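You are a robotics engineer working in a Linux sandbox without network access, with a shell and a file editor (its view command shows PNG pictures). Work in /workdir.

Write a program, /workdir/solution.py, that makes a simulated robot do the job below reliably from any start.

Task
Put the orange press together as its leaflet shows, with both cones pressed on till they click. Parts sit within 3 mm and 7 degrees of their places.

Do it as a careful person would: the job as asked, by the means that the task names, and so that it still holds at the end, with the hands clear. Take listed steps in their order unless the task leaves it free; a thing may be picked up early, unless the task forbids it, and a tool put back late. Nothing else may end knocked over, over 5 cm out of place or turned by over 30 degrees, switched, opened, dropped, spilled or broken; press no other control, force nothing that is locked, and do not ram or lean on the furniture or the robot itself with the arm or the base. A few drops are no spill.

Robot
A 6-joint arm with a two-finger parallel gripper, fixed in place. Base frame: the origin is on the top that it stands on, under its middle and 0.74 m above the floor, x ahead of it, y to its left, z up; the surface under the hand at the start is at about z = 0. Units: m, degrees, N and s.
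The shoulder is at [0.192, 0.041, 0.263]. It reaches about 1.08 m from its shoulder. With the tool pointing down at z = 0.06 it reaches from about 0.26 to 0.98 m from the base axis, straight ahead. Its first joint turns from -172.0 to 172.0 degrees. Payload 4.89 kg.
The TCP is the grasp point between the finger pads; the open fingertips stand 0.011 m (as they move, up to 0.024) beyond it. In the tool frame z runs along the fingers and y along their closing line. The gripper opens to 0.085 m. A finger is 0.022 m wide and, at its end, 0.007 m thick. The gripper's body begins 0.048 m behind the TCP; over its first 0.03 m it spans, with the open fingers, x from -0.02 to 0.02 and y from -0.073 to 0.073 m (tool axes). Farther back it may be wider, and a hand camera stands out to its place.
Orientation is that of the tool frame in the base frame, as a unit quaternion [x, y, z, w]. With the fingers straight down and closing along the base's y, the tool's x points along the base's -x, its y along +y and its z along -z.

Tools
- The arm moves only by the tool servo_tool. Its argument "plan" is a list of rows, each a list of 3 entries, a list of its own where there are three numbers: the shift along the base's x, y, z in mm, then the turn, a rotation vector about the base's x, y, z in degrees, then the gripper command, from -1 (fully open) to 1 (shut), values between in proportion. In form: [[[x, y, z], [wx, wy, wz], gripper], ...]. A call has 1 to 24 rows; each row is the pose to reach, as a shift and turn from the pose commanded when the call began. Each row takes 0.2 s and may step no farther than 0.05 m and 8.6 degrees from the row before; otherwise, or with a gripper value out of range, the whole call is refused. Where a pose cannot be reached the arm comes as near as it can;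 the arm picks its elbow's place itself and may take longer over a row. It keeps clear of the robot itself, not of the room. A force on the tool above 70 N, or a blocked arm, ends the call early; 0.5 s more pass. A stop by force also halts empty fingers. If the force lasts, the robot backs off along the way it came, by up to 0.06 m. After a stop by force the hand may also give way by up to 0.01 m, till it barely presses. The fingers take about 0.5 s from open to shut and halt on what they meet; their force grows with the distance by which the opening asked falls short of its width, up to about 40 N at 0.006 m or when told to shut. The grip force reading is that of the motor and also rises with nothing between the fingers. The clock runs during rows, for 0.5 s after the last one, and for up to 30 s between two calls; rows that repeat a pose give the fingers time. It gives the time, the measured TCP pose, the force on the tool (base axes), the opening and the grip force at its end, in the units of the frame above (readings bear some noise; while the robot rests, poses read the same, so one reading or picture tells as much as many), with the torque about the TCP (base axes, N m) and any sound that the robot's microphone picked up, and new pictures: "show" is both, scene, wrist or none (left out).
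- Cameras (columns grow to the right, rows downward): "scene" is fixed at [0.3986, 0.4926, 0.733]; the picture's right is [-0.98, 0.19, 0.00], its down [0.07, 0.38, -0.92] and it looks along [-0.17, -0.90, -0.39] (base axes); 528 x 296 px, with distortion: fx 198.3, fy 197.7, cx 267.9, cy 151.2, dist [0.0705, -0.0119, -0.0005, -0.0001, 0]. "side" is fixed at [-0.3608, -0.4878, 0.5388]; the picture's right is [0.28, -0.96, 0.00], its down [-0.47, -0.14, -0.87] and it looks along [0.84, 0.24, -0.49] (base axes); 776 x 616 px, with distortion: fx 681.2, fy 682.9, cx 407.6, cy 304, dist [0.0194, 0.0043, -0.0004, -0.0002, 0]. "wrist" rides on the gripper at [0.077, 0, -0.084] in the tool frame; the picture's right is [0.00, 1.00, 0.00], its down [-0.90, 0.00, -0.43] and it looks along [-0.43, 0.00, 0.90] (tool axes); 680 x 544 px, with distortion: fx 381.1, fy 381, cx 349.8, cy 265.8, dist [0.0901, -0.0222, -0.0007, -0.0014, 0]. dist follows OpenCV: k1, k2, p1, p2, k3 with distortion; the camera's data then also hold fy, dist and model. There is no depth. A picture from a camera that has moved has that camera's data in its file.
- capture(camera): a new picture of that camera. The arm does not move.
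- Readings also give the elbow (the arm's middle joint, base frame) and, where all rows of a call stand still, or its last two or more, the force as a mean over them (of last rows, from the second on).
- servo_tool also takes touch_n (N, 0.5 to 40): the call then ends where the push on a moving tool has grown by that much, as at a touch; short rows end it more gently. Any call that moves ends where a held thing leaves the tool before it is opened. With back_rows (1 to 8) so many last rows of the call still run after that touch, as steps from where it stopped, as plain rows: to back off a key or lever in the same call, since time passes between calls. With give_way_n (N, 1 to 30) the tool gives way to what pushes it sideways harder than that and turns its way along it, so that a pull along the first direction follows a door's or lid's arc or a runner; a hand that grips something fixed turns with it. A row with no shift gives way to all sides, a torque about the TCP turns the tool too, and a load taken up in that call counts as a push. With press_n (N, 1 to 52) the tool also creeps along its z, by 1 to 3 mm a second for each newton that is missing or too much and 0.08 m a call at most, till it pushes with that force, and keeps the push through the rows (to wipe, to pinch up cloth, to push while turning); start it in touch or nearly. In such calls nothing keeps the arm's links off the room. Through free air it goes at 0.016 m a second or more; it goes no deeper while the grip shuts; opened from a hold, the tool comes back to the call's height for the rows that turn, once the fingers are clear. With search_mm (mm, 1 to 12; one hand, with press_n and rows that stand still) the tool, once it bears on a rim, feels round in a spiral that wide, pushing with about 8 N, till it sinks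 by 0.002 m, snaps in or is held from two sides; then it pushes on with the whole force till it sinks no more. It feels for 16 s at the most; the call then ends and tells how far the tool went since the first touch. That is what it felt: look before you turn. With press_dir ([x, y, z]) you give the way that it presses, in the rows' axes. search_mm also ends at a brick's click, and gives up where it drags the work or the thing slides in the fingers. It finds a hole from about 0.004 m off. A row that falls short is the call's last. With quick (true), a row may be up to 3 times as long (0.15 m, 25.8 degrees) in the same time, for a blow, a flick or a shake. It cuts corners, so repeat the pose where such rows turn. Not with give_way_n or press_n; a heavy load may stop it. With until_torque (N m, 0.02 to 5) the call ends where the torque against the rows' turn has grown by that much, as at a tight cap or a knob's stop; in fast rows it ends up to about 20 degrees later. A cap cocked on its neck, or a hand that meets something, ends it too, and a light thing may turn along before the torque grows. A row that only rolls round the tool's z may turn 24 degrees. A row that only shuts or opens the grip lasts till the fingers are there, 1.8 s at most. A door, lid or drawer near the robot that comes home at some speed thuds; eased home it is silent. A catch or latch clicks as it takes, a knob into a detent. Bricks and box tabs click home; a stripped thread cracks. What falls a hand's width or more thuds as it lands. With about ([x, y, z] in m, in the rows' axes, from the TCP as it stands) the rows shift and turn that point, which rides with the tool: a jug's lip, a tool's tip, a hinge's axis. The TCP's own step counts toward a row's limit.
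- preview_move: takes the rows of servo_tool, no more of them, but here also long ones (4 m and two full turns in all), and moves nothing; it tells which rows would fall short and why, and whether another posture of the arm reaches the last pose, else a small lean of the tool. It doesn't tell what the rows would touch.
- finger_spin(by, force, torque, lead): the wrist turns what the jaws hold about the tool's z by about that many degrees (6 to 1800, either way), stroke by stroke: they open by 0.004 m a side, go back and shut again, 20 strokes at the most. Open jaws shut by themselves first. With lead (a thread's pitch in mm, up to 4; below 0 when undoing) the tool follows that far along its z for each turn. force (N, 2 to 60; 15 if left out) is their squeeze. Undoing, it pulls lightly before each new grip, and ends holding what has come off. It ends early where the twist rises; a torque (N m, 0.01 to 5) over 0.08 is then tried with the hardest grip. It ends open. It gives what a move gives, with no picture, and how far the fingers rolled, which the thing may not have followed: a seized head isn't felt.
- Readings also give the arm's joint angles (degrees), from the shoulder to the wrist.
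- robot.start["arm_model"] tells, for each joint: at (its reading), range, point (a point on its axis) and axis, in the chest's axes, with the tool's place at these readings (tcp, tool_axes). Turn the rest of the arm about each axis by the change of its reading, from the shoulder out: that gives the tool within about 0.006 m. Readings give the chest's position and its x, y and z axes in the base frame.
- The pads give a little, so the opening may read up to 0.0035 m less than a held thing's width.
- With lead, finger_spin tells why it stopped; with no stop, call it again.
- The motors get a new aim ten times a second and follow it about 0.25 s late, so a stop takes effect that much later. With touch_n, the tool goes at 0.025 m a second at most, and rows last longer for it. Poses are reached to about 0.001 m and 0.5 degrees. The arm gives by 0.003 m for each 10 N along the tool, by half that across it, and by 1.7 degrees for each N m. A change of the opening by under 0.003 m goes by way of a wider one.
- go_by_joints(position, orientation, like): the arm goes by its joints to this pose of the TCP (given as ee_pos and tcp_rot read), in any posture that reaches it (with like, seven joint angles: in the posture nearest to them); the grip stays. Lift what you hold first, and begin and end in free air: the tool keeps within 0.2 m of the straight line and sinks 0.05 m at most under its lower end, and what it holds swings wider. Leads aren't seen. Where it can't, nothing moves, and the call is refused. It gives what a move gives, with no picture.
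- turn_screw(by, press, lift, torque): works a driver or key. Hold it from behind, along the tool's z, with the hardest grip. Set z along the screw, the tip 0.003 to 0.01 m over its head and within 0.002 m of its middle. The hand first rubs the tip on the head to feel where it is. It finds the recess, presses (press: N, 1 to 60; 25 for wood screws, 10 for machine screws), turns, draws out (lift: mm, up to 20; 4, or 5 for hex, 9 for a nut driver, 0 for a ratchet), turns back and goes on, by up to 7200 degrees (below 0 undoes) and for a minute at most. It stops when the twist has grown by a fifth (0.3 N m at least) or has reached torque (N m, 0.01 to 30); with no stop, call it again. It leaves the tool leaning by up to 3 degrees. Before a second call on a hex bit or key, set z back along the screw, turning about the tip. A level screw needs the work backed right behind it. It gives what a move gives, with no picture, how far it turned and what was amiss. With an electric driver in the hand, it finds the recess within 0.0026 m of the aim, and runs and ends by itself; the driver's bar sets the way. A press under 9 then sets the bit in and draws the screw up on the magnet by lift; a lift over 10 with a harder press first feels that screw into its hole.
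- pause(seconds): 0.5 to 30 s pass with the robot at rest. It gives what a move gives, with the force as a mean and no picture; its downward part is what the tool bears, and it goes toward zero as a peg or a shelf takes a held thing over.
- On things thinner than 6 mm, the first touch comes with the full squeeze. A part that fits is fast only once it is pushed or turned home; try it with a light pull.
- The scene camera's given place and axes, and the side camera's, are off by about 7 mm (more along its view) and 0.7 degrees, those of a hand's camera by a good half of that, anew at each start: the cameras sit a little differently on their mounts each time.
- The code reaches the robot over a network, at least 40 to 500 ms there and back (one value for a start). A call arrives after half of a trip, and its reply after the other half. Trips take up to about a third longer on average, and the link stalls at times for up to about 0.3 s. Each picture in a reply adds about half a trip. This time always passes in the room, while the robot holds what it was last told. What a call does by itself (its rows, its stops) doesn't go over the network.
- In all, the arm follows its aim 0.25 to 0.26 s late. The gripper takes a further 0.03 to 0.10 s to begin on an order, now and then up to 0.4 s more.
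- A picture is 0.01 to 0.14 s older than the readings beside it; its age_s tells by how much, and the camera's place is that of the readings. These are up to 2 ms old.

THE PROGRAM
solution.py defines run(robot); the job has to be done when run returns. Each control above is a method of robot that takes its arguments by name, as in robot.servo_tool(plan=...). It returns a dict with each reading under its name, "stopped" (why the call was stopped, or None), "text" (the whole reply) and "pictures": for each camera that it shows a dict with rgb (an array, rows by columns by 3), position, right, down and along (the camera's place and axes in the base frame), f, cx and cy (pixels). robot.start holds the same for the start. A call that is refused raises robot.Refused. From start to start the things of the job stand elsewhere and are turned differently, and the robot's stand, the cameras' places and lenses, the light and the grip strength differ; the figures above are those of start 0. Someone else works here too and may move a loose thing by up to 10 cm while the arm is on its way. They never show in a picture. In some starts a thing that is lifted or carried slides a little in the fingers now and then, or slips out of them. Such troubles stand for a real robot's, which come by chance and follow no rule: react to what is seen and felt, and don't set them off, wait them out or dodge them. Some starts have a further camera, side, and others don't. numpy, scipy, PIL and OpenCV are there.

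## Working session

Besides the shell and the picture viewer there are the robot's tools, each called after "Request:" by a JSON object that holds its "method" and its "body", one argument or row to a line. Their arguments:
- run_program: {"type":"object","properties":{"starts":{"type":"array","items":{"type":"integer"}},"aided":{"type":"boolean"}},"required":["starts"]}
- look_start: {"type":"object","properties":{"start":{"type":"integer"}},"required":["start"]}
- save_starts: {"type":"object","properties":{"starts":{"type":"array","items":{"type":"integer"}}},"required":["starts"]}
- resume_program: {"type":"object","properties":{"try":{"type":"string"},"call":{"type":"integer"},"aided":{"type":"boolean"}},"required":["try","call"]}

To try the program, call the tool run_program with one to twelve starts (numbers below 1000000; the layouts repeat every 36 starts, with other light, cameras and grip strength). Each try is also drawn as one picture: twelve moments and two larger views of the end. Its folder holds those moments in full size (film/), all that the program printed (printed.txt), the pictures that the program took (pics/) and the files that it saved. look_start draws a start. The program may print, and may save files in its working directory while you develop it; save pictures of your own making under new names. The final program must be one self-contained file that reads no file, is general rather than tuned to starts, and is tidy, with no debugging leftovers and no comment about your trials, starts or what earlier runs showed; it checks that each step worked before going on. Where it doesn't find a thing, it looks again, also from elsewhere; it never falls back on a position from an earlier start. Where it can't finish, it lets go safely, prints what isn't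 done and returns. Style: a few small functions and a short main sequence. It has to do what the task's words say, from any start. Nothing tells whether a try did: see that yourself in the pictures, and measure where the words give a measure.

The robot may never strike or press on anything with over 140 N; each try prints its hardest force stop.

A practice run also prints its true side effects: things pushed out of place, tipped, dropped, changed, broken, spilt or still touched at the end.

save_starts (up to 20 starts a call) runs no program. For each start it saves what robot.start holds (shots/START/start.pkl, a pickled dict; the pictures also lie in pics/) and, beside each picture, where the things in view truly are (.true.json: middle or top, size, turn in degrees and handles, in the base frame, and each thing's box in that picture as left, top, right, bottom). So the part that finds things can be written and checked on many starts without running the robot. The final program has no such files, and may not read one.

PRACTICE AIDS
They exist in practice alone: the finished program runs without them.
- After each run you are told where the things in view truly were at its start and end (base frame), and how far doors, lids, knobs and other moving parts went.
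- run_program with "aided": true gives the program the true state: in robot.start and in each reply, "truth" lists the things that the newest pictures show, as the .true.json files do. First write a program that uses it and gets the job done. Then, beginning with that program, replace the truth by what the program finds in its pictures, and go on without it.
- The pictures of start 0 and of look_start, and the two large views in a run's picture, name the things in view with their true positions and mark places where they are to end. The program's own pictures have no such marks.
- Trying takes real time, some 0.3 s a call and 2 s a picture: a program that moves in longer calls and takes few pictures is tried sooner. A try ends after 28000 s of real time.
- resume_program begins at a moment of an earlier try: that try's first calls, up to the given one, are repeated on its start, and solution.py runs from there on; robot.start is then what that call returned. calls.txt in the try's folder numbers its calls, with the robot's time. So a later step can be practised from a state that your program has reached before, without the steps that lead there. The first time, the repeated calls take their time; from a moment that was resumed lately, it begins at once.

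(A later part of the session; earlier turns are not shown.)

View /workdir/a.png

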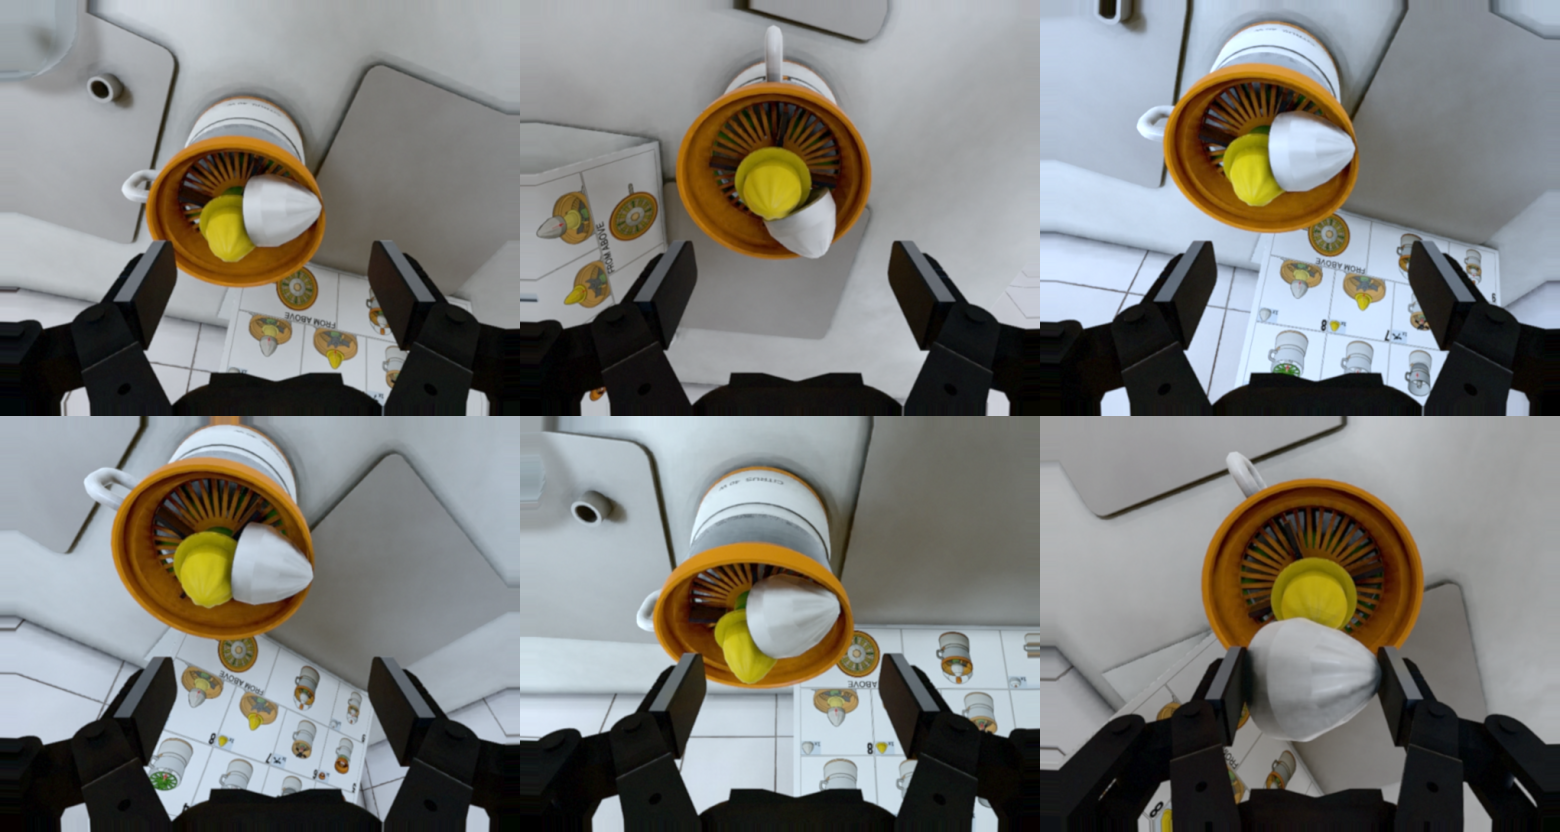

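```bash
cd /workdir && ls && cat build.sh final.sh devrun.py && cat src/a_head.py src/b_arm.py
```

```text
__pycache__
a.png
both.sh
brief.py
build.sh
chaos.py
data
dev.py
devrun.py
dims.py
droprun.py
dv.py
faults.json
final.py
final.sh
fits.pkl
geo.py
hough.py
i0.pkl
i1.pkl
i2.pkl
lib0.py
o1.txt
o2.txt
old
p0.png
pics
press.py
runs
sheet.py
shots
show.sh
slips.py
solution.py
src
start0
t.py
t1.py
t10.py
t2.py
t3.py
t4.py
t5.py
t6.py
t7.py
t8.py
t9.py
tab.py
tab.txt
tr.py
#!/bin/bash
cd /workdir && cat src/*.py > press.py
#!/bin/bash
cd /workdir && ./build.sh && grep -v '# DEV$' press.py > final.py && python3 -m pyflakes final.py 2>/dev/null; python3 -c "import final"
import sys; sys.path.insert(0,'/workdir')
import os; os.environ['OMP_NUM_THREADS']=os.environ['OPENBLAS_NUM_THREADS']='1'
import dev, press, chaos, numpy as np, traceback, time, json, re
def run(robot):
    so=sys.stdout; sys.stdout=open('out.txt','w',buffering=1); np.set_printoptions(suppress=True,linewidth=200); t=time.time()
    s=re.findall(r'start(\d+)',os.getcwd())[-1]; faults=json.load(open('/workdir/faults.json')).get(s)
    if faults: chaos.install(faults,int(s))
    try: press.run(dev.Log(robot))
    except Exception: traceback.print_exc(file=sys.stdout); print(traceback.format_exc().splitlines()[-1],file=so)
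    print('real',round(time.time()-t),'cpu',round(time.process_time()))
"""Puts the orange press together, guided by the wrist camera.

Lengths are in mm and angles in degrees. A pose is a 4 x 4 matrix. A part's own frame has its origin
in the middle of its underside and z along its axis.
"""
from contextlib import suppress
from dataclasses import dataclass, replace
from functools import cached_property, reduce
from itertools import chain, product
from operator import add

import cv2
import numpy as np
from scipy.spatial.transform import Rotation


class Failed(Exception):
    """A step did not work."""


# ---------------------------------------------------------------- poses

def pose(at=(0, 0, 0), turn=(0, 0, 0)):
    """Pose(s) from a position and a rotation vector."""
    at, turn = np.broadcast_arrays(np.asarray(at, float), np.asarray(turn, float))
    out = np.zeros(at.shape[:-1] + (4, 4))
    out[..., :3, :3] = Rotation.from_rotvec(turn.reshape(-1, 3), degrees=True).as_matrix().reshape(at.shape + (3,))
    out[..., :3, 3], out[..., 3, 3] = at, 1
    return out


def spin(angle):
    return pose(turn=np.multiply.outer(angle, (0, 0, 1)))


def shifted(frame, by):
    return pose(by) @ frame


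def rotvec(frame):
    return Rotation.from_matrix(frame[..., :3, :3]).as_rotvec(degrees=True)


def apply(frame, points):
    return points @ np.swapaxes(frame[..., :3, :3], -1, -2) + frame[..., None, :3, 3]


def norm(vectors):
    return np.linalg.norm(vectors, axis=-1)


def unit(vectors):
    return vectors / np.maximum(norm(vectors), 1e-9)[..., None]


def bearing(vectors):
    return np.degrees(np.arctan2(vectors[..., 1], vectors[..., 0]))


def wrap(angle, period=360):
    return (angle + period / 2) % period - period / 2


def tilt(frame):
    return np.degrees(np.arccos(np.clip(frame[..., 2, 2], -1, 1)))


inv = np.linalg.inv


# ---------------------------------------------------------------- the arm's reach and the room it needs

SHOULDER = np.array([60., 0, 263])
UP = np.array([0., 0, 1])
DOWN = pose(turn=(0, 180, 0))
CAMERA_AT = np.array([77., 0, -84])
CAMERA_PITCH = 25.5
OPEN, EMPTY = 85., 1.5      # the widest opening, and one that holds nothing


def pointing(heading, lean, at=(0, 0, 0)):
    """A tool pose whose camera faces along heading, with the fingers leaning that way from straight down."""
    return pose(at) @ spin(heading) @ pose(turn=np.multiply.outer(lean, (0, -1, 0))) @ DOWN


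def azimuth(point):
    return bearing(point - SHOULDER)


def fingertip(width):
    """How far the fingertips stand beyond the TCP at this opening."""
    return min(24., np.sqrt(57 ** 2 - (width / 2 - 5.4) ** 2) - 32.3)


def posture(tools):
    """For tool poses: points along the forearm and wrist, the shoulder-to-wrist span and the last joint's angle."""
    along = tools[..., :3, 2]
    wrist = tools[..., :3, 3] - 242 * along
    first = np.radians(azimuth(wrist)) - np.arcsin(np.clip(133 / norm((wrist - SHOULDER)[..., :2]), 0, 1))
    out = np.stack([np.cos(first), np.sin(first), 0 * first], -1)
    left = np.cross(UP, out)
    link = unit(np.cross(along, left))
    knee = wrist - 100 * link
    reach = knee - 133 * left - SHOULDER
    span = norm(reach)
    rise = np.arctan2(reach[..., 2], (reach * out).sum(-1))
    rise = rise + np.arccos(np.clip((425 ** 2 + span ** 2 - 392 ** 2) / (850 * span), -1, 1))
    elbow = 425 * (np.cos(rise)[..., None] * out + np.sin(rise)[..., None] * UP)
    forearm = [SHOULDER + elbow + (reach - elbow) * k for k in np.linspace(0, 1, 9)]
    roll = np.degrees(np.arctan2((tools[..., :3, 1] * link).sum(-1), -(tools[..., :3, 0] * link).sum(-1)))
    return np.stack(forearm + [knee - 65 * left, knee, wrist], -2), span, -roll


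def reachable(tools):
    points, span, roll = posture(tools)
    return (span > 180) & (span < 808) & (np.abs(roll) < 170) & (points[..., -4:, 2].max(-1) < 595)


def hand_balls(width):
    """Balls (x, y, z, radius) that cover the hand, in the tool frame."""
    tip, side = fingertip(width), width / 2
    finger = [(x, side + 3.5, tip - back, 3.5) for x in (-7.5, 0, 7.5) for back in (3.5, 12)]
    finger += [(x, side + 6, tip - 26, 6) for x in (-5, 5)] + [(0, side + 10, tip - 44, 14), (0, side / 2 + 32, -60, 20)]
    body = [(0, 0, -80, 40), (0, 0, -130, 42), (0, 0, -185, 42), (78, 0, -95, 27), (-45, 0, -110, 25)]
    return np.array(finger + [(x, -y, z, r) for x, y, z, r in finger] + body)


def gaps(centres, radii, posts):
    """The least gap between balls and the robot's stand or upright cylinders (x, y, radius, top)."""
    beyond = np.stack([centres[..., 0] - 158, np.abs(centres[..., 1]) - 225, centres[..., 2] - 95], -1)
    gap = norm(np.maximum(beyond, 0))
    for x, y, radius, top in posts:
        beyond = np.stack([norm(centres[..., :2] - (x, y)) - radius, centres[..., 2] - top], -1)
        gap = np.minimum(gap, norm(np.maximum(beyond, 0)) + np.minimum(beyond.max(-1), 0))
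    return (gap - radii).min(-1)


def clearance(tools, balls, posts):
    """The least gap that the arm and these balls on the tool keep at the tool poses."""
    centres, arm = apply(tools, balls[:, :3]), posture(tools)[0]
    bulky = balls[:, 3] > 10
    table = np.minimum((centres[..., 2] - balls[:, 3])[..., bulky].min(-1), arm[..., 2].min(-1) - 45) - 8
    trunk = gaps(centres, balls[:, 3], list(posts) + [(*SHOULDER[:2], 85, 340)])
    return np.minimum(np.minimum(table, trunk), gaps(arm, 42, posts))


def to_polar(tool):
    """Azimuth, radius, height, yaw from the radial direction, and the lean in radial axes."""
    angle = azimuth(tool[:3, 3])
    local = spin(-angle) @ tool
    axis = np.cross(-UP, local[:3, 2])
    lean = unit(axis) * np.degrees(np.arctan2(norm(axis), -local[2, 2]))
    roll = posture(tool)[2]
    yaw = roll + wrap(bearing(-(pose(turn=-lean) @ local)[:3, 0]) - roll)
    return np.array([angle, norm((tool[:3, 3] - SHOULDER)[:2]), tool[2, 3], yaw, *lean[:2]])


def from_polar(polar):
    angle, radius, height, yaw, lean_x, lean_y = np.moveaxis(polar, -1, 0)
    out = pose(np.stack([radius, 0 * radius, height], -1), np.stack([lean_x, lean_y, 0 * yaw], -1))
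    return pose(SHOULDER * (1, 1, 0)) @ spin(angle) @ out @ spin(yaw) @ DOWN


def raised(polar, height):
    """The polar pose lifted to this height, and drawn in or out as far as the arm needs for that."""
    options = np.tile(polar, (41, 1))
    options[:, 2] = max(polar[2], height)
    options[:, 1] += np.arange(41) * (-6 if polar[1] > 500 else 6)
    return options[np.argmax(reachable(from_polar(options)))]


def route(start, goal, height, stride):
    """Tool poses, a row apart, that lead up to the height, around the base and down to the goal."""
    a, b = to_polar(start), to_polar(goal)
    corners = [a, raised(a, height), raised(b, height), b]
    path = []
    for p, q in zip(corners, corners[1:]):
        fine = from_polar(np.linspace(p, q, 21))
        steps = inv(fine[:-1]) @ fine[1:]
        rows = int(np.ceil(20 * max(norm(steps[:, :3, 3]).max() / stride, norm(rotvec(steps)).max() / 7.5) - 1e-3))
        path += list(np.linspace(p, q, rows + 1)[1:])
    return from_polar(np.array(path or [b]))


def safest_route(start, goal, balls, posts, stride):
    """The lowest route that keeps well clear of everything."""
    def cost(height):
        path = route(start, goal, height, 10)
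        tight = np.clip(30 - clearance(path, balls, posts), 0, None)
        return (tight ** 2).sum() + 300 * (~reachable(path)).sum() + 0.2 * len(path)

    return route(start, goal, min(range(0, 346, 15), key=cost), stride)


def viewpoints(target, heading, posts, incline=35, distance=200):
    """Free tool poses from which the camera sees the target, those most like the wished-for one first."""
    wish = np.array([azimuth(target) + heading, incline, distance])
    change = np.array(list(product(range(-90, 91, 15), range(-30, 31, 10), (0, 40, 80, 130))), float)
    head, incl, dist = (wish + change).T
    tools = pointing(head, incl + 8 - CAMERA_PITCH)
    eyes = target - dist[:, None] * pointing(head, incl)[:, :3, 2]
    tools[:, :3, 3] = eyes - tools[:, :3, :3] @ CAMERA_AT
    others = [p for p in posts if norm(target[:2] - p[:2]) > 25]
    sight = gaps(target + np.linspace(0.15, 1, 12)[:, None] * (eyes - target)[:, None], 0, others)
    cost = np.abs(change) @ (0.5, 1, 0.25) + 2 * np.clip(25 - sight, 0, 40) + 0.5 * np.clip(240 - posture(tools)[1], 0, None)
    cost += 10 * np.clip(30 - clearance(tools, hand_balls(OPEN), posts), 0, None)
    order = np.argsort(cost)
    return tools[order[reachable(tools[order])]]


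# ---------------------------------------------------------------- moving

class Arm:
    def __init__(self, robot):
        self.robot, self.reply = robot, robot.start
        self.opening, self.heard = OPEN, ''

    @property
    def tool(self):
        turn = Rotation.from_quat(self.reply['tcp_rot']).as_rotvec(degrees=True)
        return pose(1000 * np.array(self.reply['ee_pos']), turn)

    @property
    def width(self):
        return 1000 * self.reply['width']

    def rows(self, path):
        now, grip = self.tool, float(np.clip(1 - 2 * self.opening / OPEN, -1, 1))
        return [[(p[:3, 3] - now[:3, 3]).round(3).tolist(), rotvec(p @ inv(now)).round(3).tolist(), grip] for p in path]

    def can_follow(self, path):
        some = np.unique(np.linspace(0, len(path) - 1, 24).round().astype(int))
        return 'would fall short' not in self.robot.preview_move(plan=self.rows(np.array(path)[some]))

    def follow(self, path, **options):
        """Runs through the poses; returns why it stopped early, if it did."""
        for first in range(0, len(path), 20):
            piece = path[first:first + 20]
            self.reply = self.robot.servo_tool(plan=self.rows(piece), **options)
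            self.heard += str(self.reply.get('heard') or '')
            miss = inv(self.tool) @ piece[-1]
            if self.opening == 0 and self.width < EMPTY:
                raise Failed('the fingers are empty')
            if self.reply['stopped']:
                return self.reply['stopped']
            if 'press_n' not in options and (norm(miss[:3, 3]) > 9 or norm(rotvec(miss)) > 3):
                return 'out of reach'
        return None

    def move(self, path):
        stopped = self.follow(path)
        if stopped:
            raise Failed(f'the arm stopped on its way: {stopped}')

    def straight(self, goal, stride=20.):
        """Poses that lead the TCP straight to the goal."""
        now = self.tool
        shift, turn = goal[:3, 3] - now[:3, 3], rotvec(goal @ inv(now))
        count = int(max(norm(shift) / stride, norm(turn) / 5)) + 1
        share = np.arange(1, count + 1)[:, None] / count
        return pose(now[:3, 3] + share * shift, share * turn) @ pose(turn=rotvec(now))

    def feel(self, goal, stride, force):
        """Goes straight to the goal unless something is touched first; returns whether it was."""
        return self.follow(self.straight(goal, stride), touch_n=force) is not None

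    def wriggle(self):
        """Feels around, pressing lightly downward, until what the hand holds sinks in."""
        self.follow([self.tool] * 2, press_n=8, search_mm=5, press_dir=[0, 0, -1])

    def settle(self, goal):
        """Goes to a pose nearby and corrects what is left over."""
        for _ in range(4):
            self.move(self.straight(goal))
            if norm((self.tool - goal)[:2, 3]) < 0.35:
                break

    def grip(self, opening):
        self.opening = opening
        self.follow([self.tool])

    def picture(self):
        self.follow([self.tool] * 2, show='wrist')
        return self.reply['pictures']['wrist']
```

```bash
cd /workdir && cat src/i_job.py
```

```text
# ---------------------------------------------------------------- the work area

class Bench:
    """Keeps track of where things are, by looking."""

    def __init__(self, arm):
        self.arm, self.lens = arm, np.zeros(7)
        self.at = {}            # the poses of the motor and of the loose parts
        self.done = []          # the parts that are in place
        self.holder = []        # the spindle's holder, as a post

    def posts(self, but=None):
        placed = {part: seat(part, self.at[MOTOR]) for part in self.done}
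        return self.holder + [p for part, frame in {**self.at, **placed}.items() if part is not but for p in post(part, frame)]

    def press(self):
        """The motor with what is on it so far, as one part."""
        top = [part for part in [MOTOR] + self.done if part in (MOTOR, JUG, DISC, BASKET)][-1]
        shape = reduce(add, [part.shape.moved(pose(UP * part.seat)) for part in [MOTOR] + self.done])
        return replace(MOTOR, shape=shape, patch=top.patch[:3] + (top.patch[3] + top.seat,))

    def way_to(self, goal, load=()):
        balls = np.array([*hand_balls(max(self.arm.width, self.arm.opening)), *load])
        return safest_route(self.arm.tool, goal, balls, self.posts(), 25 if len(load) else 40)

    def view(self):
        picture = self.arm.picture()
        return View(picture, self.arm.tool, self.arm.width, self.lens)

    def look(self, target, heading, incline=35, distance=200):
        self.arm.opening = OPEN
        for goal in viewpoints(target, heading, self.posts(), incline, distance)[:30:3]:
            path = self.way_to(goal)
            if self.arm.can_follow(path):
                self.arm.move(path)
                break
        return self.view()

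    def scan(self, turn=0):
        """Views of the whole work area, from two rings of places high over it."""
        angles = np.arange(-85, 66, 30) + turn
        angles = angles if azimuth(self.arm.tool[:3, 3]) < -10 else angles[::-1]
        self.arm.opening, views = OPEN, []
        for radius, height, lean, ring in ((424, 290, -20, angles), (500, 320, 22, angles[::-1])):
            for angle in ring:
                self.arm.follow(self.way_to(from_polar(np.array([angle, radius, height, 0, 0, -lean]))))
                views.append(self.view())
        return views

    def survey(self):
        """Finds the motor, corrects the camera on it, and finds the other parts."""
        views = self.scan()
        self.note(MOTOR, next(guesses(MOTOR, views, SHOULDER, 1100), None))
        self.measure_press()
        for part in (BASKET, DISC, SMALL, COVER, SWEEPER, SPINDLE, JUG, LARGE):
            self.note(part, spot(part, views, guesses(part, views, self.at[MOTOR][:3, 3], 700, self.posts())))

    def note(self, part, frame):
        if frame is not None:
            self.at[part] = frame
        return frame is not None

    def search_for(self, part, ruled_out):
        """Looks for a part that isn't where it was: around and below that place, then everywhere."""
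        model, blockers = (self.press(), []) if part is MOTOR else (part, [(self.press().shape, self.at[MOTOR])])
        if part in self.at:
            last = self.at[part][:3, 3]
            views = [self.look(last * (1, 1, 0) + 40 * UP, heading, 25, 330) for heading in (-40, 40)]
            if self.note(part, spot(model, views, guesses(model, views, last, 220, ruled_out, stances(model, last[2])), blockers, 1.4)):
                return
        taken = ruled_out + ([] if part is MOTOR else self.posts(but=part))
        for turn in (15, -12):
            views = self.scan(turn)
            if self.note(part, spot(model, views, guesses(model, views, SHOULDER, 1100, taken, stances(model, 0)), blockers)):
                return
        raise Failed(f'the {part.name} was not found')

    def sightings(self, part):
        """Yields where the part is thought to be, and after each disappointment looks for it anew."""
        ruled_out = []
        if part in self.at:
            yield self.at[part]
        for _ in range(3):
            self.search_for(part, ruled_out)
            yield self.at[part]
            ruled_out += [(*middle(part, self.at[part])[:2, 3], 10, 300)]
        raise Failed(f'the {part.name} could not be measured')

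    def measure_press(self):
        """Measures the press from four sides, which also corrects the camera."""
        press, lens = self.press(), self.lens.copy()
        for rough in self.sightings(MOTOR):
            target = apply(rough, UP[None] * (press.patch[3] - 10))[0]
            views = [self.look(target, *how) for how in ((-80, 25), (-30, 50, 280), (0, 15), (80, 25))]
            frame = spot(press, views[-1:], chain([rough], guesses(press, views[-1:], target, 140)))
            if frame is not None:
                frame = calibrate(press, views, frame)
                print('lens', self.lens.round(2), frame[:3, 3].round(1), bearing(frame[:3, 0]).round(1), np.round([agreement(press.shape, [view], frame) for view in views], 2))  # DEV
                if min(agreement(press.shape, [view], frame) for view in views) > LIKELY:
                    self.at[MOTOR] = frame
                    return
            self.lens[:] = lens

    def measure(self, part, slack=1.):
        """Returns two close views that agree on where the part is."""
        blockers = [(self.press().shape, self.at[MOTOR])]
        for rough in self.sightings(part):
            views = [self.look(middle(part, rough)[:3, 3], heading) for heading in (-40, 40)]
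            frame = spot(part, views, [rough], blockers, slack)
            if frame is not None: print('  measured', frame[:3, 3].round(1), round(tilt(frame), 1), bearing(frame[:3, 0]).round(1), np.round([quality(part, [v], frame, blockers) for v in views], 2))  # DEV
            if self.note(part, frame) and min(agreement(part.shape, [view], frame, blockers) for view in views) > 0.8 * LIKELY:
                return views

    def shows_press(self, view, blockers):
        """Whether the view shows the press where it was."""
        press, motor = self.press().shape, self.at[MOTOR]
        frame = search(press, [view], motor, pose(motor[:3, 3]), np.array([6, 6, 0, 0, 0, 4]), blockers)
        here, there = (agreement(press, [view], f, blockers) for f in (motor, frame))
        print('  press seen', round(here, 2), round(there, 2), (frame - motor)[:2, 3].round(1))  # DEV
        return max(here, there) > 0.16 and (there < 1.5 * here or norm((frame - motor)[:3, 3]) < 4)

    def seated(self, part):
        """Whether the part, as last measured, is in its place; a cone may still stand a little proud."""
        miss = inv(seat(part, self.at[MOTOR])) @ self.at[part]
        turn = wrap(bearing(miss[:3, 0]), part.period or 1)
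        if norm(miss[:2, 3]) < 40: print('  check', miss[:3, 3].round(1), round(tilt(miss), 1), turn.round(1))  # DEV
        return norm(miss[:3, 3]) < (7 if part in CONES else 3) and max(tilt(miss), abs(turn)) < 7


# ---------------------------------------------------------------- fitting one part

class Fitting:
    def __init__(self, bench, part):
        self.bench, self.arm, self.part, self.grip = bench, bench.arm, part, GRIPS[part]
        self.held = None        # the part's pose in the tool frame while the hand has it
        self.origin = None      # where it was taken from
        self.tried = []         # the grasps so far
        self.press_moved = self.press_measured = False

    def approach(self, views):
        """Brings the open hand over the part and checks on it from there; returns the grasp and the part's pose."""
        arm, bench, part, frame = self.arm, self.bench, self.part, self.bench.at[self.part]
        arm.opening = self.grip.opening
        for tool in grasps(part, frame, bench.at[MOTOR], bench.posts(but=part), self.tried)[:36:3]:
            path = bench.way_to(hover(part, tool))
            if arm.can_follow([*path, tool]):
                break
        else:
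            raise Failed(f'the {part.name} is out of reach')
        arm.move(path)
        close, blockers = bench.view(), [(bench.press().shape, bench.at[MOTOR])]
        print('  hover', round(agreement(part.shape, [close], frame, blockers), 2))  # DEV
        if agreement(part.shape, [close], frame, blockers) < 0.18:
            raise Failed(f'the {part.name} has moved')
        better = refine(part.shape, views + [close], frame, middle(part, frame), play(part) / 3, blockers)
        print('  refit', (better - frame)[:3, 3].round(1), round(tilt(better), 1))  # DEV
        return better @ inv(frame) @ tool, better

    def pick(self, views):
        """Takes the measured part and lifts it."""
        arm, bench, part = self.arm, self.bench, self.part
        tool, frame = self.approach(views)
        self.tried.append(tool)
        arm.settle(hover(part, tool))
        arm.feel(tool, 2.5, 6)
        print('  at grasp', (inv(tool) @ arm.tool)[:3, 3].round(1), arm.reply['stopped'])  # DEV
        if norm((arm.tool - tool)[:3, 3]) > 4:
            raise Failed(f'something is in the way of the fingers at the {part.name}')
        arm.grip(0)
        print('  width', arm.width)  # DEV
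        if abs(arm.width - self.grip.width) > 2.5:
            raise Failed(f'the {part.name} was not gripped well')
        self.held, self.origin = squeezed(part, inv(arm.tool) @ frame), frame
        del bench.at[part]
        if part is SPINDLE and not bench.holder:
            bench.holder = [(*frame[:2, 3], 13, frame[2, 3] + 24)]
        arm.move(arm.straight(shifted(arm.tool, UP * (45 if part is SPINDLE else 25)), 6))

    def seating(self, steady):
        """The tool pose that seats the held part (if steady, with little turning), and how far above it the part is clear."""
        bench = self.bench
        tools, costs = placings(self.part, self.held, bench.at[MOTOR], bench.posts())
        tool = tools[np.argmin(costs + steady * norm(rotvec(tools @ inv(self.arm.tool))))]
        return tool, max(part.seat + part.height for part in [MOTOR] + bench.done) - self.part.seat

    def carry(self, goal):
        self.arm.move(self.bench.way_to(goal, load_balls(self.part, self.held)))

    def sight(self):
        """Checks, over the press, how the part lies in the fingers and that the press is still there."""
        view = self.bench.view()
        held, fit = in_hand(self.part, view, self.held)
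        if fit < 0.8 * LIKELY:
            raise Failed(f'the {self.part.name} has shifted in the fingers')
        self.held = held
        self.press_moved = not (self.press_measured or self.bench.shows_press(view, [(self.part.shape, view.tool @ held)]))
        if self.press_moved:
            raise Failed('the press has moved')

    def lower(self, tool):
        """Lowers the part until it rests; returns whether that is in its seat."""
        arm = self.arm
        touched = arm.feel(shifted(tool, -5 * UP), 1.2, 6)
        print('  lowered', (arm.tool - tool)[:3, 3].round(1), touched, arm.heard, arm.width)  # DEV
        if touched and (arm.tool - tool)[2, 3] > 5 and 'snap' not in arm.heard:
            arm.wriggle()
            print('  wriggled', (arm.tool - tool)[:3, 3].round(1), arm.reply['stopped'], arm.heard, arm.width)  # DEV
            touched = arm.feel(shifted(arm.tool, UP * ((tool - arm.tool)[2, 3] - 5)), 1.2, 4)
            print('  lowered', (arm.tool - tool)[:3, 3].round(1), touched, arm.heard, arm.width)  # DEV
        if self.part in CONES and 'snap' not in arm.heard and (arm.tool - tool)[2, 3] < 7:
            touched = arm.feel(shifted(arm.tool, -10 * UP), 0.7, 14)
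            print('  pressed', (arm.tool - tool)[:3, 3].round(1), touched, arm.heard, arm.width)  # DEV
        return 'snap' in arm.heard or (touched and (arm.tool - tool)[2, 3] < 5)

    def place(self):
        """Carries the held part over the press, lowers it home and lets go."""
        arm, (tool, clear) = self.arm, self.seating(False)
        self.carry(shifted(tool, UP * (clear + 28)))
        for _ in range(3):
            self.sight()
            tool, clear = self.seating(True)
            arm.settle(shifted(tool, UP * (clear + 10)))
            if self.lower(tool):
                return self.release()
            arm.move(arm.straight(shifted(arm.tool, UP * (clear + 28 + (tool - arm.tool)[2, 3])), 6))
        raise Failed(f'the {self.part.name} did not go in')

    def release(self):
        """Opens the fingers and draws back."""
        arm = self.arm
        if self.held is not None:
            self.bench.at[self.part], self.held = arm.tool @ self.held, None
        arm.grip(max(self.grip.opening, arm.opening))
        arm.follow(arm.straight(shifted(hover(self.part, arm.tool), 10 * UP), 10))

    def let_go(self):
        """Frees the hand; a part that is still in it goes back to where it was taken from."""
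        with suppress(Failed):
            if self.held is not None and self.arm.width > EMPTY:
                tool = self.origin @ inv(self.held)
                self.carry(shifted(tool, 45 * UP))
                self.arm.feel(shifted(tool, -15 * UP), 2, 5)
        self.release()

    def click(self):
        """Presses on the cone's tip with the fingers together."""
        arm, tip = self.arm, apply(seat(self.part, self.bench.at[MOTOR]), UP[None] * self.part.height)[0]
        tool = pointing(azimuth(tip), 0, tip + UP * fingertip(0))
        arm.opening = 1
        arm.move(self.bench.way_to(shifted(tool, 30 * UP)))
        arm.feel(shifted(tool, -12 * UP), 1, 25)
        print('  clicked', (arm.tool - tool)[:3, 3].round(1), arm.heard)  # DEV
        arm.move(arm.straight(shifted(tool, 30 * UP)))

    def complete(self):
        """Works on the part until a look shows it in its place, and a cone has clicked."""
        bench, part = self.bench, self.part
        self.arm.heard, pressed, slack = '', False, 1
        for _ in range(12):
            try:
                if self.press_moved:
                    bench.measure_press()
                    self.press_moved, self.press_measured = False, True
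                views, slack = bench.measure(part, slack), 1
                if not bench.seated(part):
                    self.pick(views)
                    self.place()
                elif part in CONES and 'snap' not in self.arm.heard and not pressed:
                    self.click()
                    pressed = True
                else:
                    del bench.at[part]
                    return bench.done.append(part)
                slack = 0.5
            except Failed as trouble:
                print(f'Trying again: {trouble}.')
                self.let_go()
        raise Failed(f'the {part.name} could not be put on')


def run(robot):
    bench = Bench(Arm(robot))
    try:
        bench.survey()
        for part in PARTS:
            print('==', part.name, bench.arm.reply['time'])  # DEV
            robot.tag = part.name  # DEV
            Fitting(bench, part).complete()
        print('The press is put together.')
    except (Failed, robot.Refused) as trouble:
        print(f'Stopped: {trouble}. Not in place:', ', '.join(part.name for part in PARTS if part not in bench.done))
    bench.arm.opening = OPEN
    bench.arm.follow(bench.way_to(from_polar(np.array([azimuth(bench.arm.tool[:3, 3]), 380, 340, 0, 0, 0]))))
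```

```bash
cd /workdir && cat src/g_find.py src/h_grasp.py
```

```text
# ---------------------------------------------------------------- finding the parts

GRID = 5
LIKELY, SURE = 0.27, 0.42       # qualities of fit
STANDING = pose(4 * UP)


def stances(part, highest):
    """The ways in which a part may have come to rest at the origin: upright at some height, or on its side."""
    upright = [shifted(STANDING, UP * height) for height in np.arange(0, max(highest, 30), 14)]
    lying = pose(turn=(0, part.topple, 0)) @ pose(-UP * part.patch[3])
    lying = shifted(lying, UP * (4 - apply(lying, part.shape.edges[:, 0])[:, 2].min()))
    return upright + [lying] * (part.topple > 0)


def sweep(part, stance, view, places):
    """Per place: how well the part, resting there, matches the view, and how much of it is in sight."""
    eye = view.camera()[:3, 3]
    frames = pose(places) @ spin(bearing(eye - places))
    tint, sight = view.tinted(part, frames @ stance)
    score, rings = np.zeros(len(places)), norm((places - eye)[:, :2]) // 50
    yaws = np.arange(0, 360 if tilt(stance) > 45 else 90 if part is SWEEPER else 1, 10)
    for ring, turn in product(np.unique(rings[tint * sight > 0.3]), spin(yaws) @ stance):
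        here = np.flatnonzero((rings == ring) & (tint * sight > 0.3))
        points, normals, weights, _ = part.shape.outline(apply(inv(turn), np.array([[50 * ring + 25, 0, eye[2]]]))[0])
        some, turned = np.linspace(0, len(points) - 1, 70).astype(int), frames[here] @ turn
        across = unit(normals[some] @ np.swapaxes(turned[:, :3, :3], 1, 2) @ view.camera()[:3, :2])
        pixels = view.project(points[some], turned)
        seen = sample(view.free, pixels) @ weights[some] + 0.1 * weights[some].sum()
        score[here] = np.maximum(score[here], view.match(pixels, across, 2.5) @ weights[some] / seen * tint[here])
    return score, sight * 500 / np.maximum(norm(places - eye), 300)


def likelihood(part, stance, views, places, allowed):
    """Per place of a grid: how well the views agree that the part rests there."""
    total, weight = np.zeros(allowed.shape), np.full(allowed.shape, 0.4)
    for view in views:
        pixels = view.project(places + apply(stance, UP[None] * part.patch[3]))
        here = allowed & (sample(cv2.dilate(view.free, np.ones((41, 41))), pixels) > 0)
        score, sight = np.zeros((2,) + allowed.shape)
        if here.any():
            score[here], sight[here] = sweep(part, stance, view, places[here])
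        total += cv2.dilate(score, np.ones((3, 3))) * sight
        weight += sight
    return blur(total / weight, 0.7)


def guesses(part, views, near, within, taken=(), ways=(STANDING,)):
    """Rough poses of the part, the likeliest first, near a point and outside the taken places."""
    steps = np.arange(-within, within + 1, GRID)
    x, y = np.meshgrid(steps + near[0], steps + near[1])
    places = np.dstack([x, y, 0 * x])
    allowed = (np.hypot(x - near[0], y - near[1]) < within) & (x > -250)
    allowed &= gaps(places[..., None, :], 0.6 * part.radius, taken) > 0
    scores = np.array([likelihood(part, stance, views, places, allowed) for stance in ways])
    for _ in range(3 if len(ways) == 1 else 6):
        way, *cell = np.unravel_index(np.argmax(scores), scores.shape)
        if scores.max() > 0.08:
            place = places[tuple(cell)]
            scores[way, norm(places - place) < 30] = 0
            yield best_of(part, views, pose(place) @ spin(np.arange(0, 360 if tilt(ways[way]) > 45 else 1, 6)) @ ways[way])


def middle(part, frame):
    return frame @ pose(UP * part.height / 2)


def best_of(part, views, frames, blockers=()):
    """The frame at which the part's edges match best."""
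    scores = np.zeros(len(frames))
    for view, (k, frame) in product(views, enumerate(frames)):
        points, normals, weights, _ = view.edges(part.shape, frame, blockers)
        if len(points):
            scores[k] += view.match(view.project(points, frame), normals, 2.5) @ weights
    return frames[np.argmax(scores)]


def best_yaw(part, views, frame, blockers=()):
    return best_of(part, views, frame @ spin(np.arange(0, part.period or 1, 6 if part.period > 30 else 3)), blockers)


def quality(part, views, frame, blockers=()):
    tints = np.array([view.tinted(part, frame) for view in views])
    colour = 1.25 * tints.prod(1).sum() / max(tints[:, 1].sum(), 0.9)
    return agreement(part.shape, views, frame, blockers) * min(1, colour)


def play(part):
    """How far off a rough pose of the part may be, along and about its own axes."""
    lean = 0 if part.name == MOTOR.name else 2 if part is SPINDLE else 5
    return np.array([6, 6, 4, lean, lean, 6 * (part.period > 0)])


def locate(part, views, frame, spread, blockers=()):
    """The part's pose, starting from a frame that is off by about spread, and how well it fits the views."""
    pivot = middle(part, frame)
    views = sorted(views, key=lambda v: norm((v.camera() - pivot)[:3, 3]) / (v.tinted(part, frame)[1] + 0.01))[:3]
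    views = [v for v in views if v.tinted(part, frame)[1] > 0.3] or views[:1]
    if part.period in (30, 90):
        frame = best_yaw(part, views, frame, blockers)
    rough = best_yaw(part, views, search(part.shape, views, frame, pivot, spread, blockers), blockers)
    start = search(part.shape, views, rough, middle(part, rough), spread / 2, blockers, sigmas=(2.5, 2.5, 1.5))
    frame = refine(part.shape, views, rough, middle(part, rough), spread, blockers, start)
    return frame, quality(part, views, frame, blockers)


def spot(part, views, rough_poses, blockers=(), slack=1.):
    """The pose, fitted from one of the rough ones, that the views bear out best, or None."""
    best, top = None, LIKELY
    for rough in rough_poses:
        frame, fit = locate(part, views, rough, slack * play(part), blockers)
        print('   spot', part.name, rough[:3, 3].round(), frame[:3, 3].round(1), round(tilt(frame), 1), round(fit, 2))  # DEV
        if fit > top:
            best, top = frame, fit
        if top > SURE:
            break
    return best


def calibrate(press, views, frame):
    """Corrects the views' lens so that they agree on the press, which stands on the table; returns its pose."""
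    fits = [locate(press, [view], frame, 1.3 * play(press)) for view in views]
    weights = np.repeat([fit ** 2 for _, fit in fits], 3)
    terms = np.vstack([np.c_[np.eye(3, 2), -view.mount[:3, :3]] for view in views])
    x, y, *shift = np.linalg.lstsq(terms * weights[:, None], np.ravel([seen[:3, 3] for seen, _ in fits]) * weights, rcond=None)[0]
    views[0].lens[:3] += shift
    frame = shifted(frame, (x, y, 0) - frame[:3, 3])
    for reaches in ((8, 6, 4, 3), (4, 3, 2, 2)):
        frame = refine(press.shape, views, best_yaw(press, views, frame), pose(frame[:3, 3]), (8, 8, 0, 0, 0, 5),
                       lens_spread=(4, 4, 10, 0.5, 0.5, 0.5, 0.3), reaches=reaches)
    return frame


def post(part, frame):
    """Upright cylinders (x, y, radius, top) that hold the part."""
    lean, posts = np.radians(tilt(frame)), []
    for offset, radius, height in part.bulk or [(0, part.radius, part.height)]:
        x, y, z = apply(frame, np.array([[offset, 0, height / 2]]))[0]
        posts.append((x, y, radius + height / 2 * np.sin(lean), z + height / 2 * abs(np.cos(lean)) + radius * np.sin(lean)))
    return posts


# ---------------------------------------------------------------- grasps

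@dataclass
class Grip:
    height: float       # of the fingertips on the part
    width: float
    opening: float
    offset: float = 0   # from the part's axis, along the closing line
    square: bool = False


GRIPS = {JUG: Grip(47, 26.5, 50), SPINDLE: Grip(69.5, 11, 36, square=True), DISC: Grip(5.5, 36, 60),
         BASKET: Grip(28.5, 3.8, 22, offset=71.8), SWEEPER: Grip(17.5, 28, 50), SMALL: Grip(4, 41.5, 62),
         LARGE: Grip(2.5, 57.7, 78), COVER: Grip(72, 25, 50)}


def seat(part, motor):
    return motor @ pose(UP * part.seat)


def awkwardness(tools):
    """A cost that is low where the camera is on the robot's side of the hand and the arm is well within its reach."""
    span = posture(tools)[1]
    yaw = wrap(bearing(tools[..., :3, 1]) - 90 - azimuth(tools[..., :3, 3]))
    return (yaw / 30) ** 2 + 0.3 * np.clip(235 - span, 0, None) + 0.2 * np.clip(span - 790, 0, None) + 1000 * ~reachable(tools)


def tightness(room):
    return 2 * np.clip(18 - room, 0, None) + 1000 * (room < 2)


def placings(part, held, motor, posts):
    """Tool poses that seat the part, held at this pose in the tool frame, and their costs."""
    tools = seat(part, motor) @ spin(np.arange(0, 360, part.period or 30)) @ inv(held)[..., None, :, :]
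    balls = hand_balls(GRIPS[part].width)
    return tools, awkwardness(tools) + tightness(clearance(tools, balls[balls[:, 3] > 20], posts))


def grasps(part, frame, motor, posts, tried):
    """Tool poses that take the part so that it can be seated, the best first; those like the tried ones come late."""
    grip = GRIPS[part]
    leans = np.arange(-70, 71, 5) if tilt(frame) > 45 else (0, 10, 20, 25, 30, 35, 40, -10, -20, -30, -40)
    yaw, lean, deep, side = np.array(list(product(range(0, 360, 15), leans, (0, 1), {-grip.offset, grip.offset}))).T
    tips = np.c_[deep * np.clip(lean / 5, -6, 6), side, grip.height + 11 * np.abs(np.sin(np.radians(lean)))]
    local = spin(yaw) @ pointing(0, lean, tips) @ pose(-UP * fingertip(grip.width))
    tools = frame @ local
    cost = 0.6 * np.abs(lean) + 5 * (1 - deep) + 0.5 * grip.square * np.abs(wrap(yaw, 90))
    cost += 0.02 * norm((tools - motor)[:, :2, 3])
    cost += awkwardness(tools) + placings(part, inv(local), motor, posts)[1].min(-1) + 1000 * ~reachable(hover(part, tools))
    cost += sum(20 * (norm(rotvec(tools @ inv(tool))) < 25) for tool in tried)
    around = [(x, y, r, min(top, frame[2, 3]) if norm(frame[:2, 3] - (x, y)) < r else top) for x, y, r, top in posts]
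    cost += tightness(clearance(np.array([tools, hover(part, tools)]), hand_balls(grip.opening), around).min(0))
    corners = np.array([(x, y * (grip.width / 2 + 7), fingertip(grip.width)) for x in (-11, 11) for y in (-1, 1)])
    floor = apply(frame, part.shape.edges[:, 0])[:, 2].min()
    cost += 30 * np.clip(floor + 1 - apply(tools, corners)[..., 2].min(-1), 0, None)
    order = np.argsort(cost)
    print('   grasp', yaw[order[0]], lean[order[0]], deep[order[0]], 'cost', cost[order[0]].round(1))  # DEV
    return tools[order[cost[order] < 1000]]


def hover(part, tools):
    """The tool drawn back until its fingertips are clear of the part."""
    return tools @ pose(-UP * (part.height - GRIPS[part].height + 20))


def load_balls(part, held):
    """Balls that stand for the held part, in the tool frame."""
    ring = spin(np.arange(0, 360, 30))[:, :3, 0] * (part.radius - 8)
    points = [ring + 8 * UP, ring + UP * min(part.height - 8, 64), [(0, 0, 8), (97 * (part is JUG), 0, 27)]]
    return np.c_[apply(held, np.vstack(points)), np.full(26, 8)]


def squeezed(part, held):
    """Where the closing fingers leave a part that stood at this pose in the tool frame."""
    grip = GRIPS[part]
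    contact = apply(held, UP[None] * (grip.height + 5))[0]
    if grip.offset:
        return shifted(held, (0, np.sign(contact[1]) * grip.offset - contact[1], 0))
    level = np.degrees(np.cross(held[:3, 2], unit(held[:3, 2] * (1, 0, 1))))
    held = nudged(held, pose(contact), np.r_[0, -contact[1], 0, level])
    return held @ spin(grip.square * wrap(bearing(held[1, :2]), 90))


def in_hand(part, view, held):
    """The part's pose in the tool frame, as gripped or else as it has slid since, and how well that fits."""
    frame, pivot = view.tool @ held, view.tool @ pose(UP * 18)
    firm, loose = (1, 0.5, 1, 1.5, 2, 2), np.array([5, 1, 5, 8 if part is BASKET else 2, 8, 4])
    fits = [refine(part.shape, [view], frame, pivot, firm),
            refine(part.shape, [view], frame, pivot, loose, start=search(part.shape, [view], frame, pivot, loose))]
    scores = [agreement(part.shape, [view], fit) for fit in fits]
    for f, q in zip(fits, scores): d = inv(pivot) @ f @ inv(frame) @ pivot; print('   in hand', d[:3, 3].round(1), rotvec(d).round(1), round(q, 2))  # DEV
    best = int(scores[1] > scores[0] + 0.05)
    return inv(view.tool) @ fits[best], scores[best]
```

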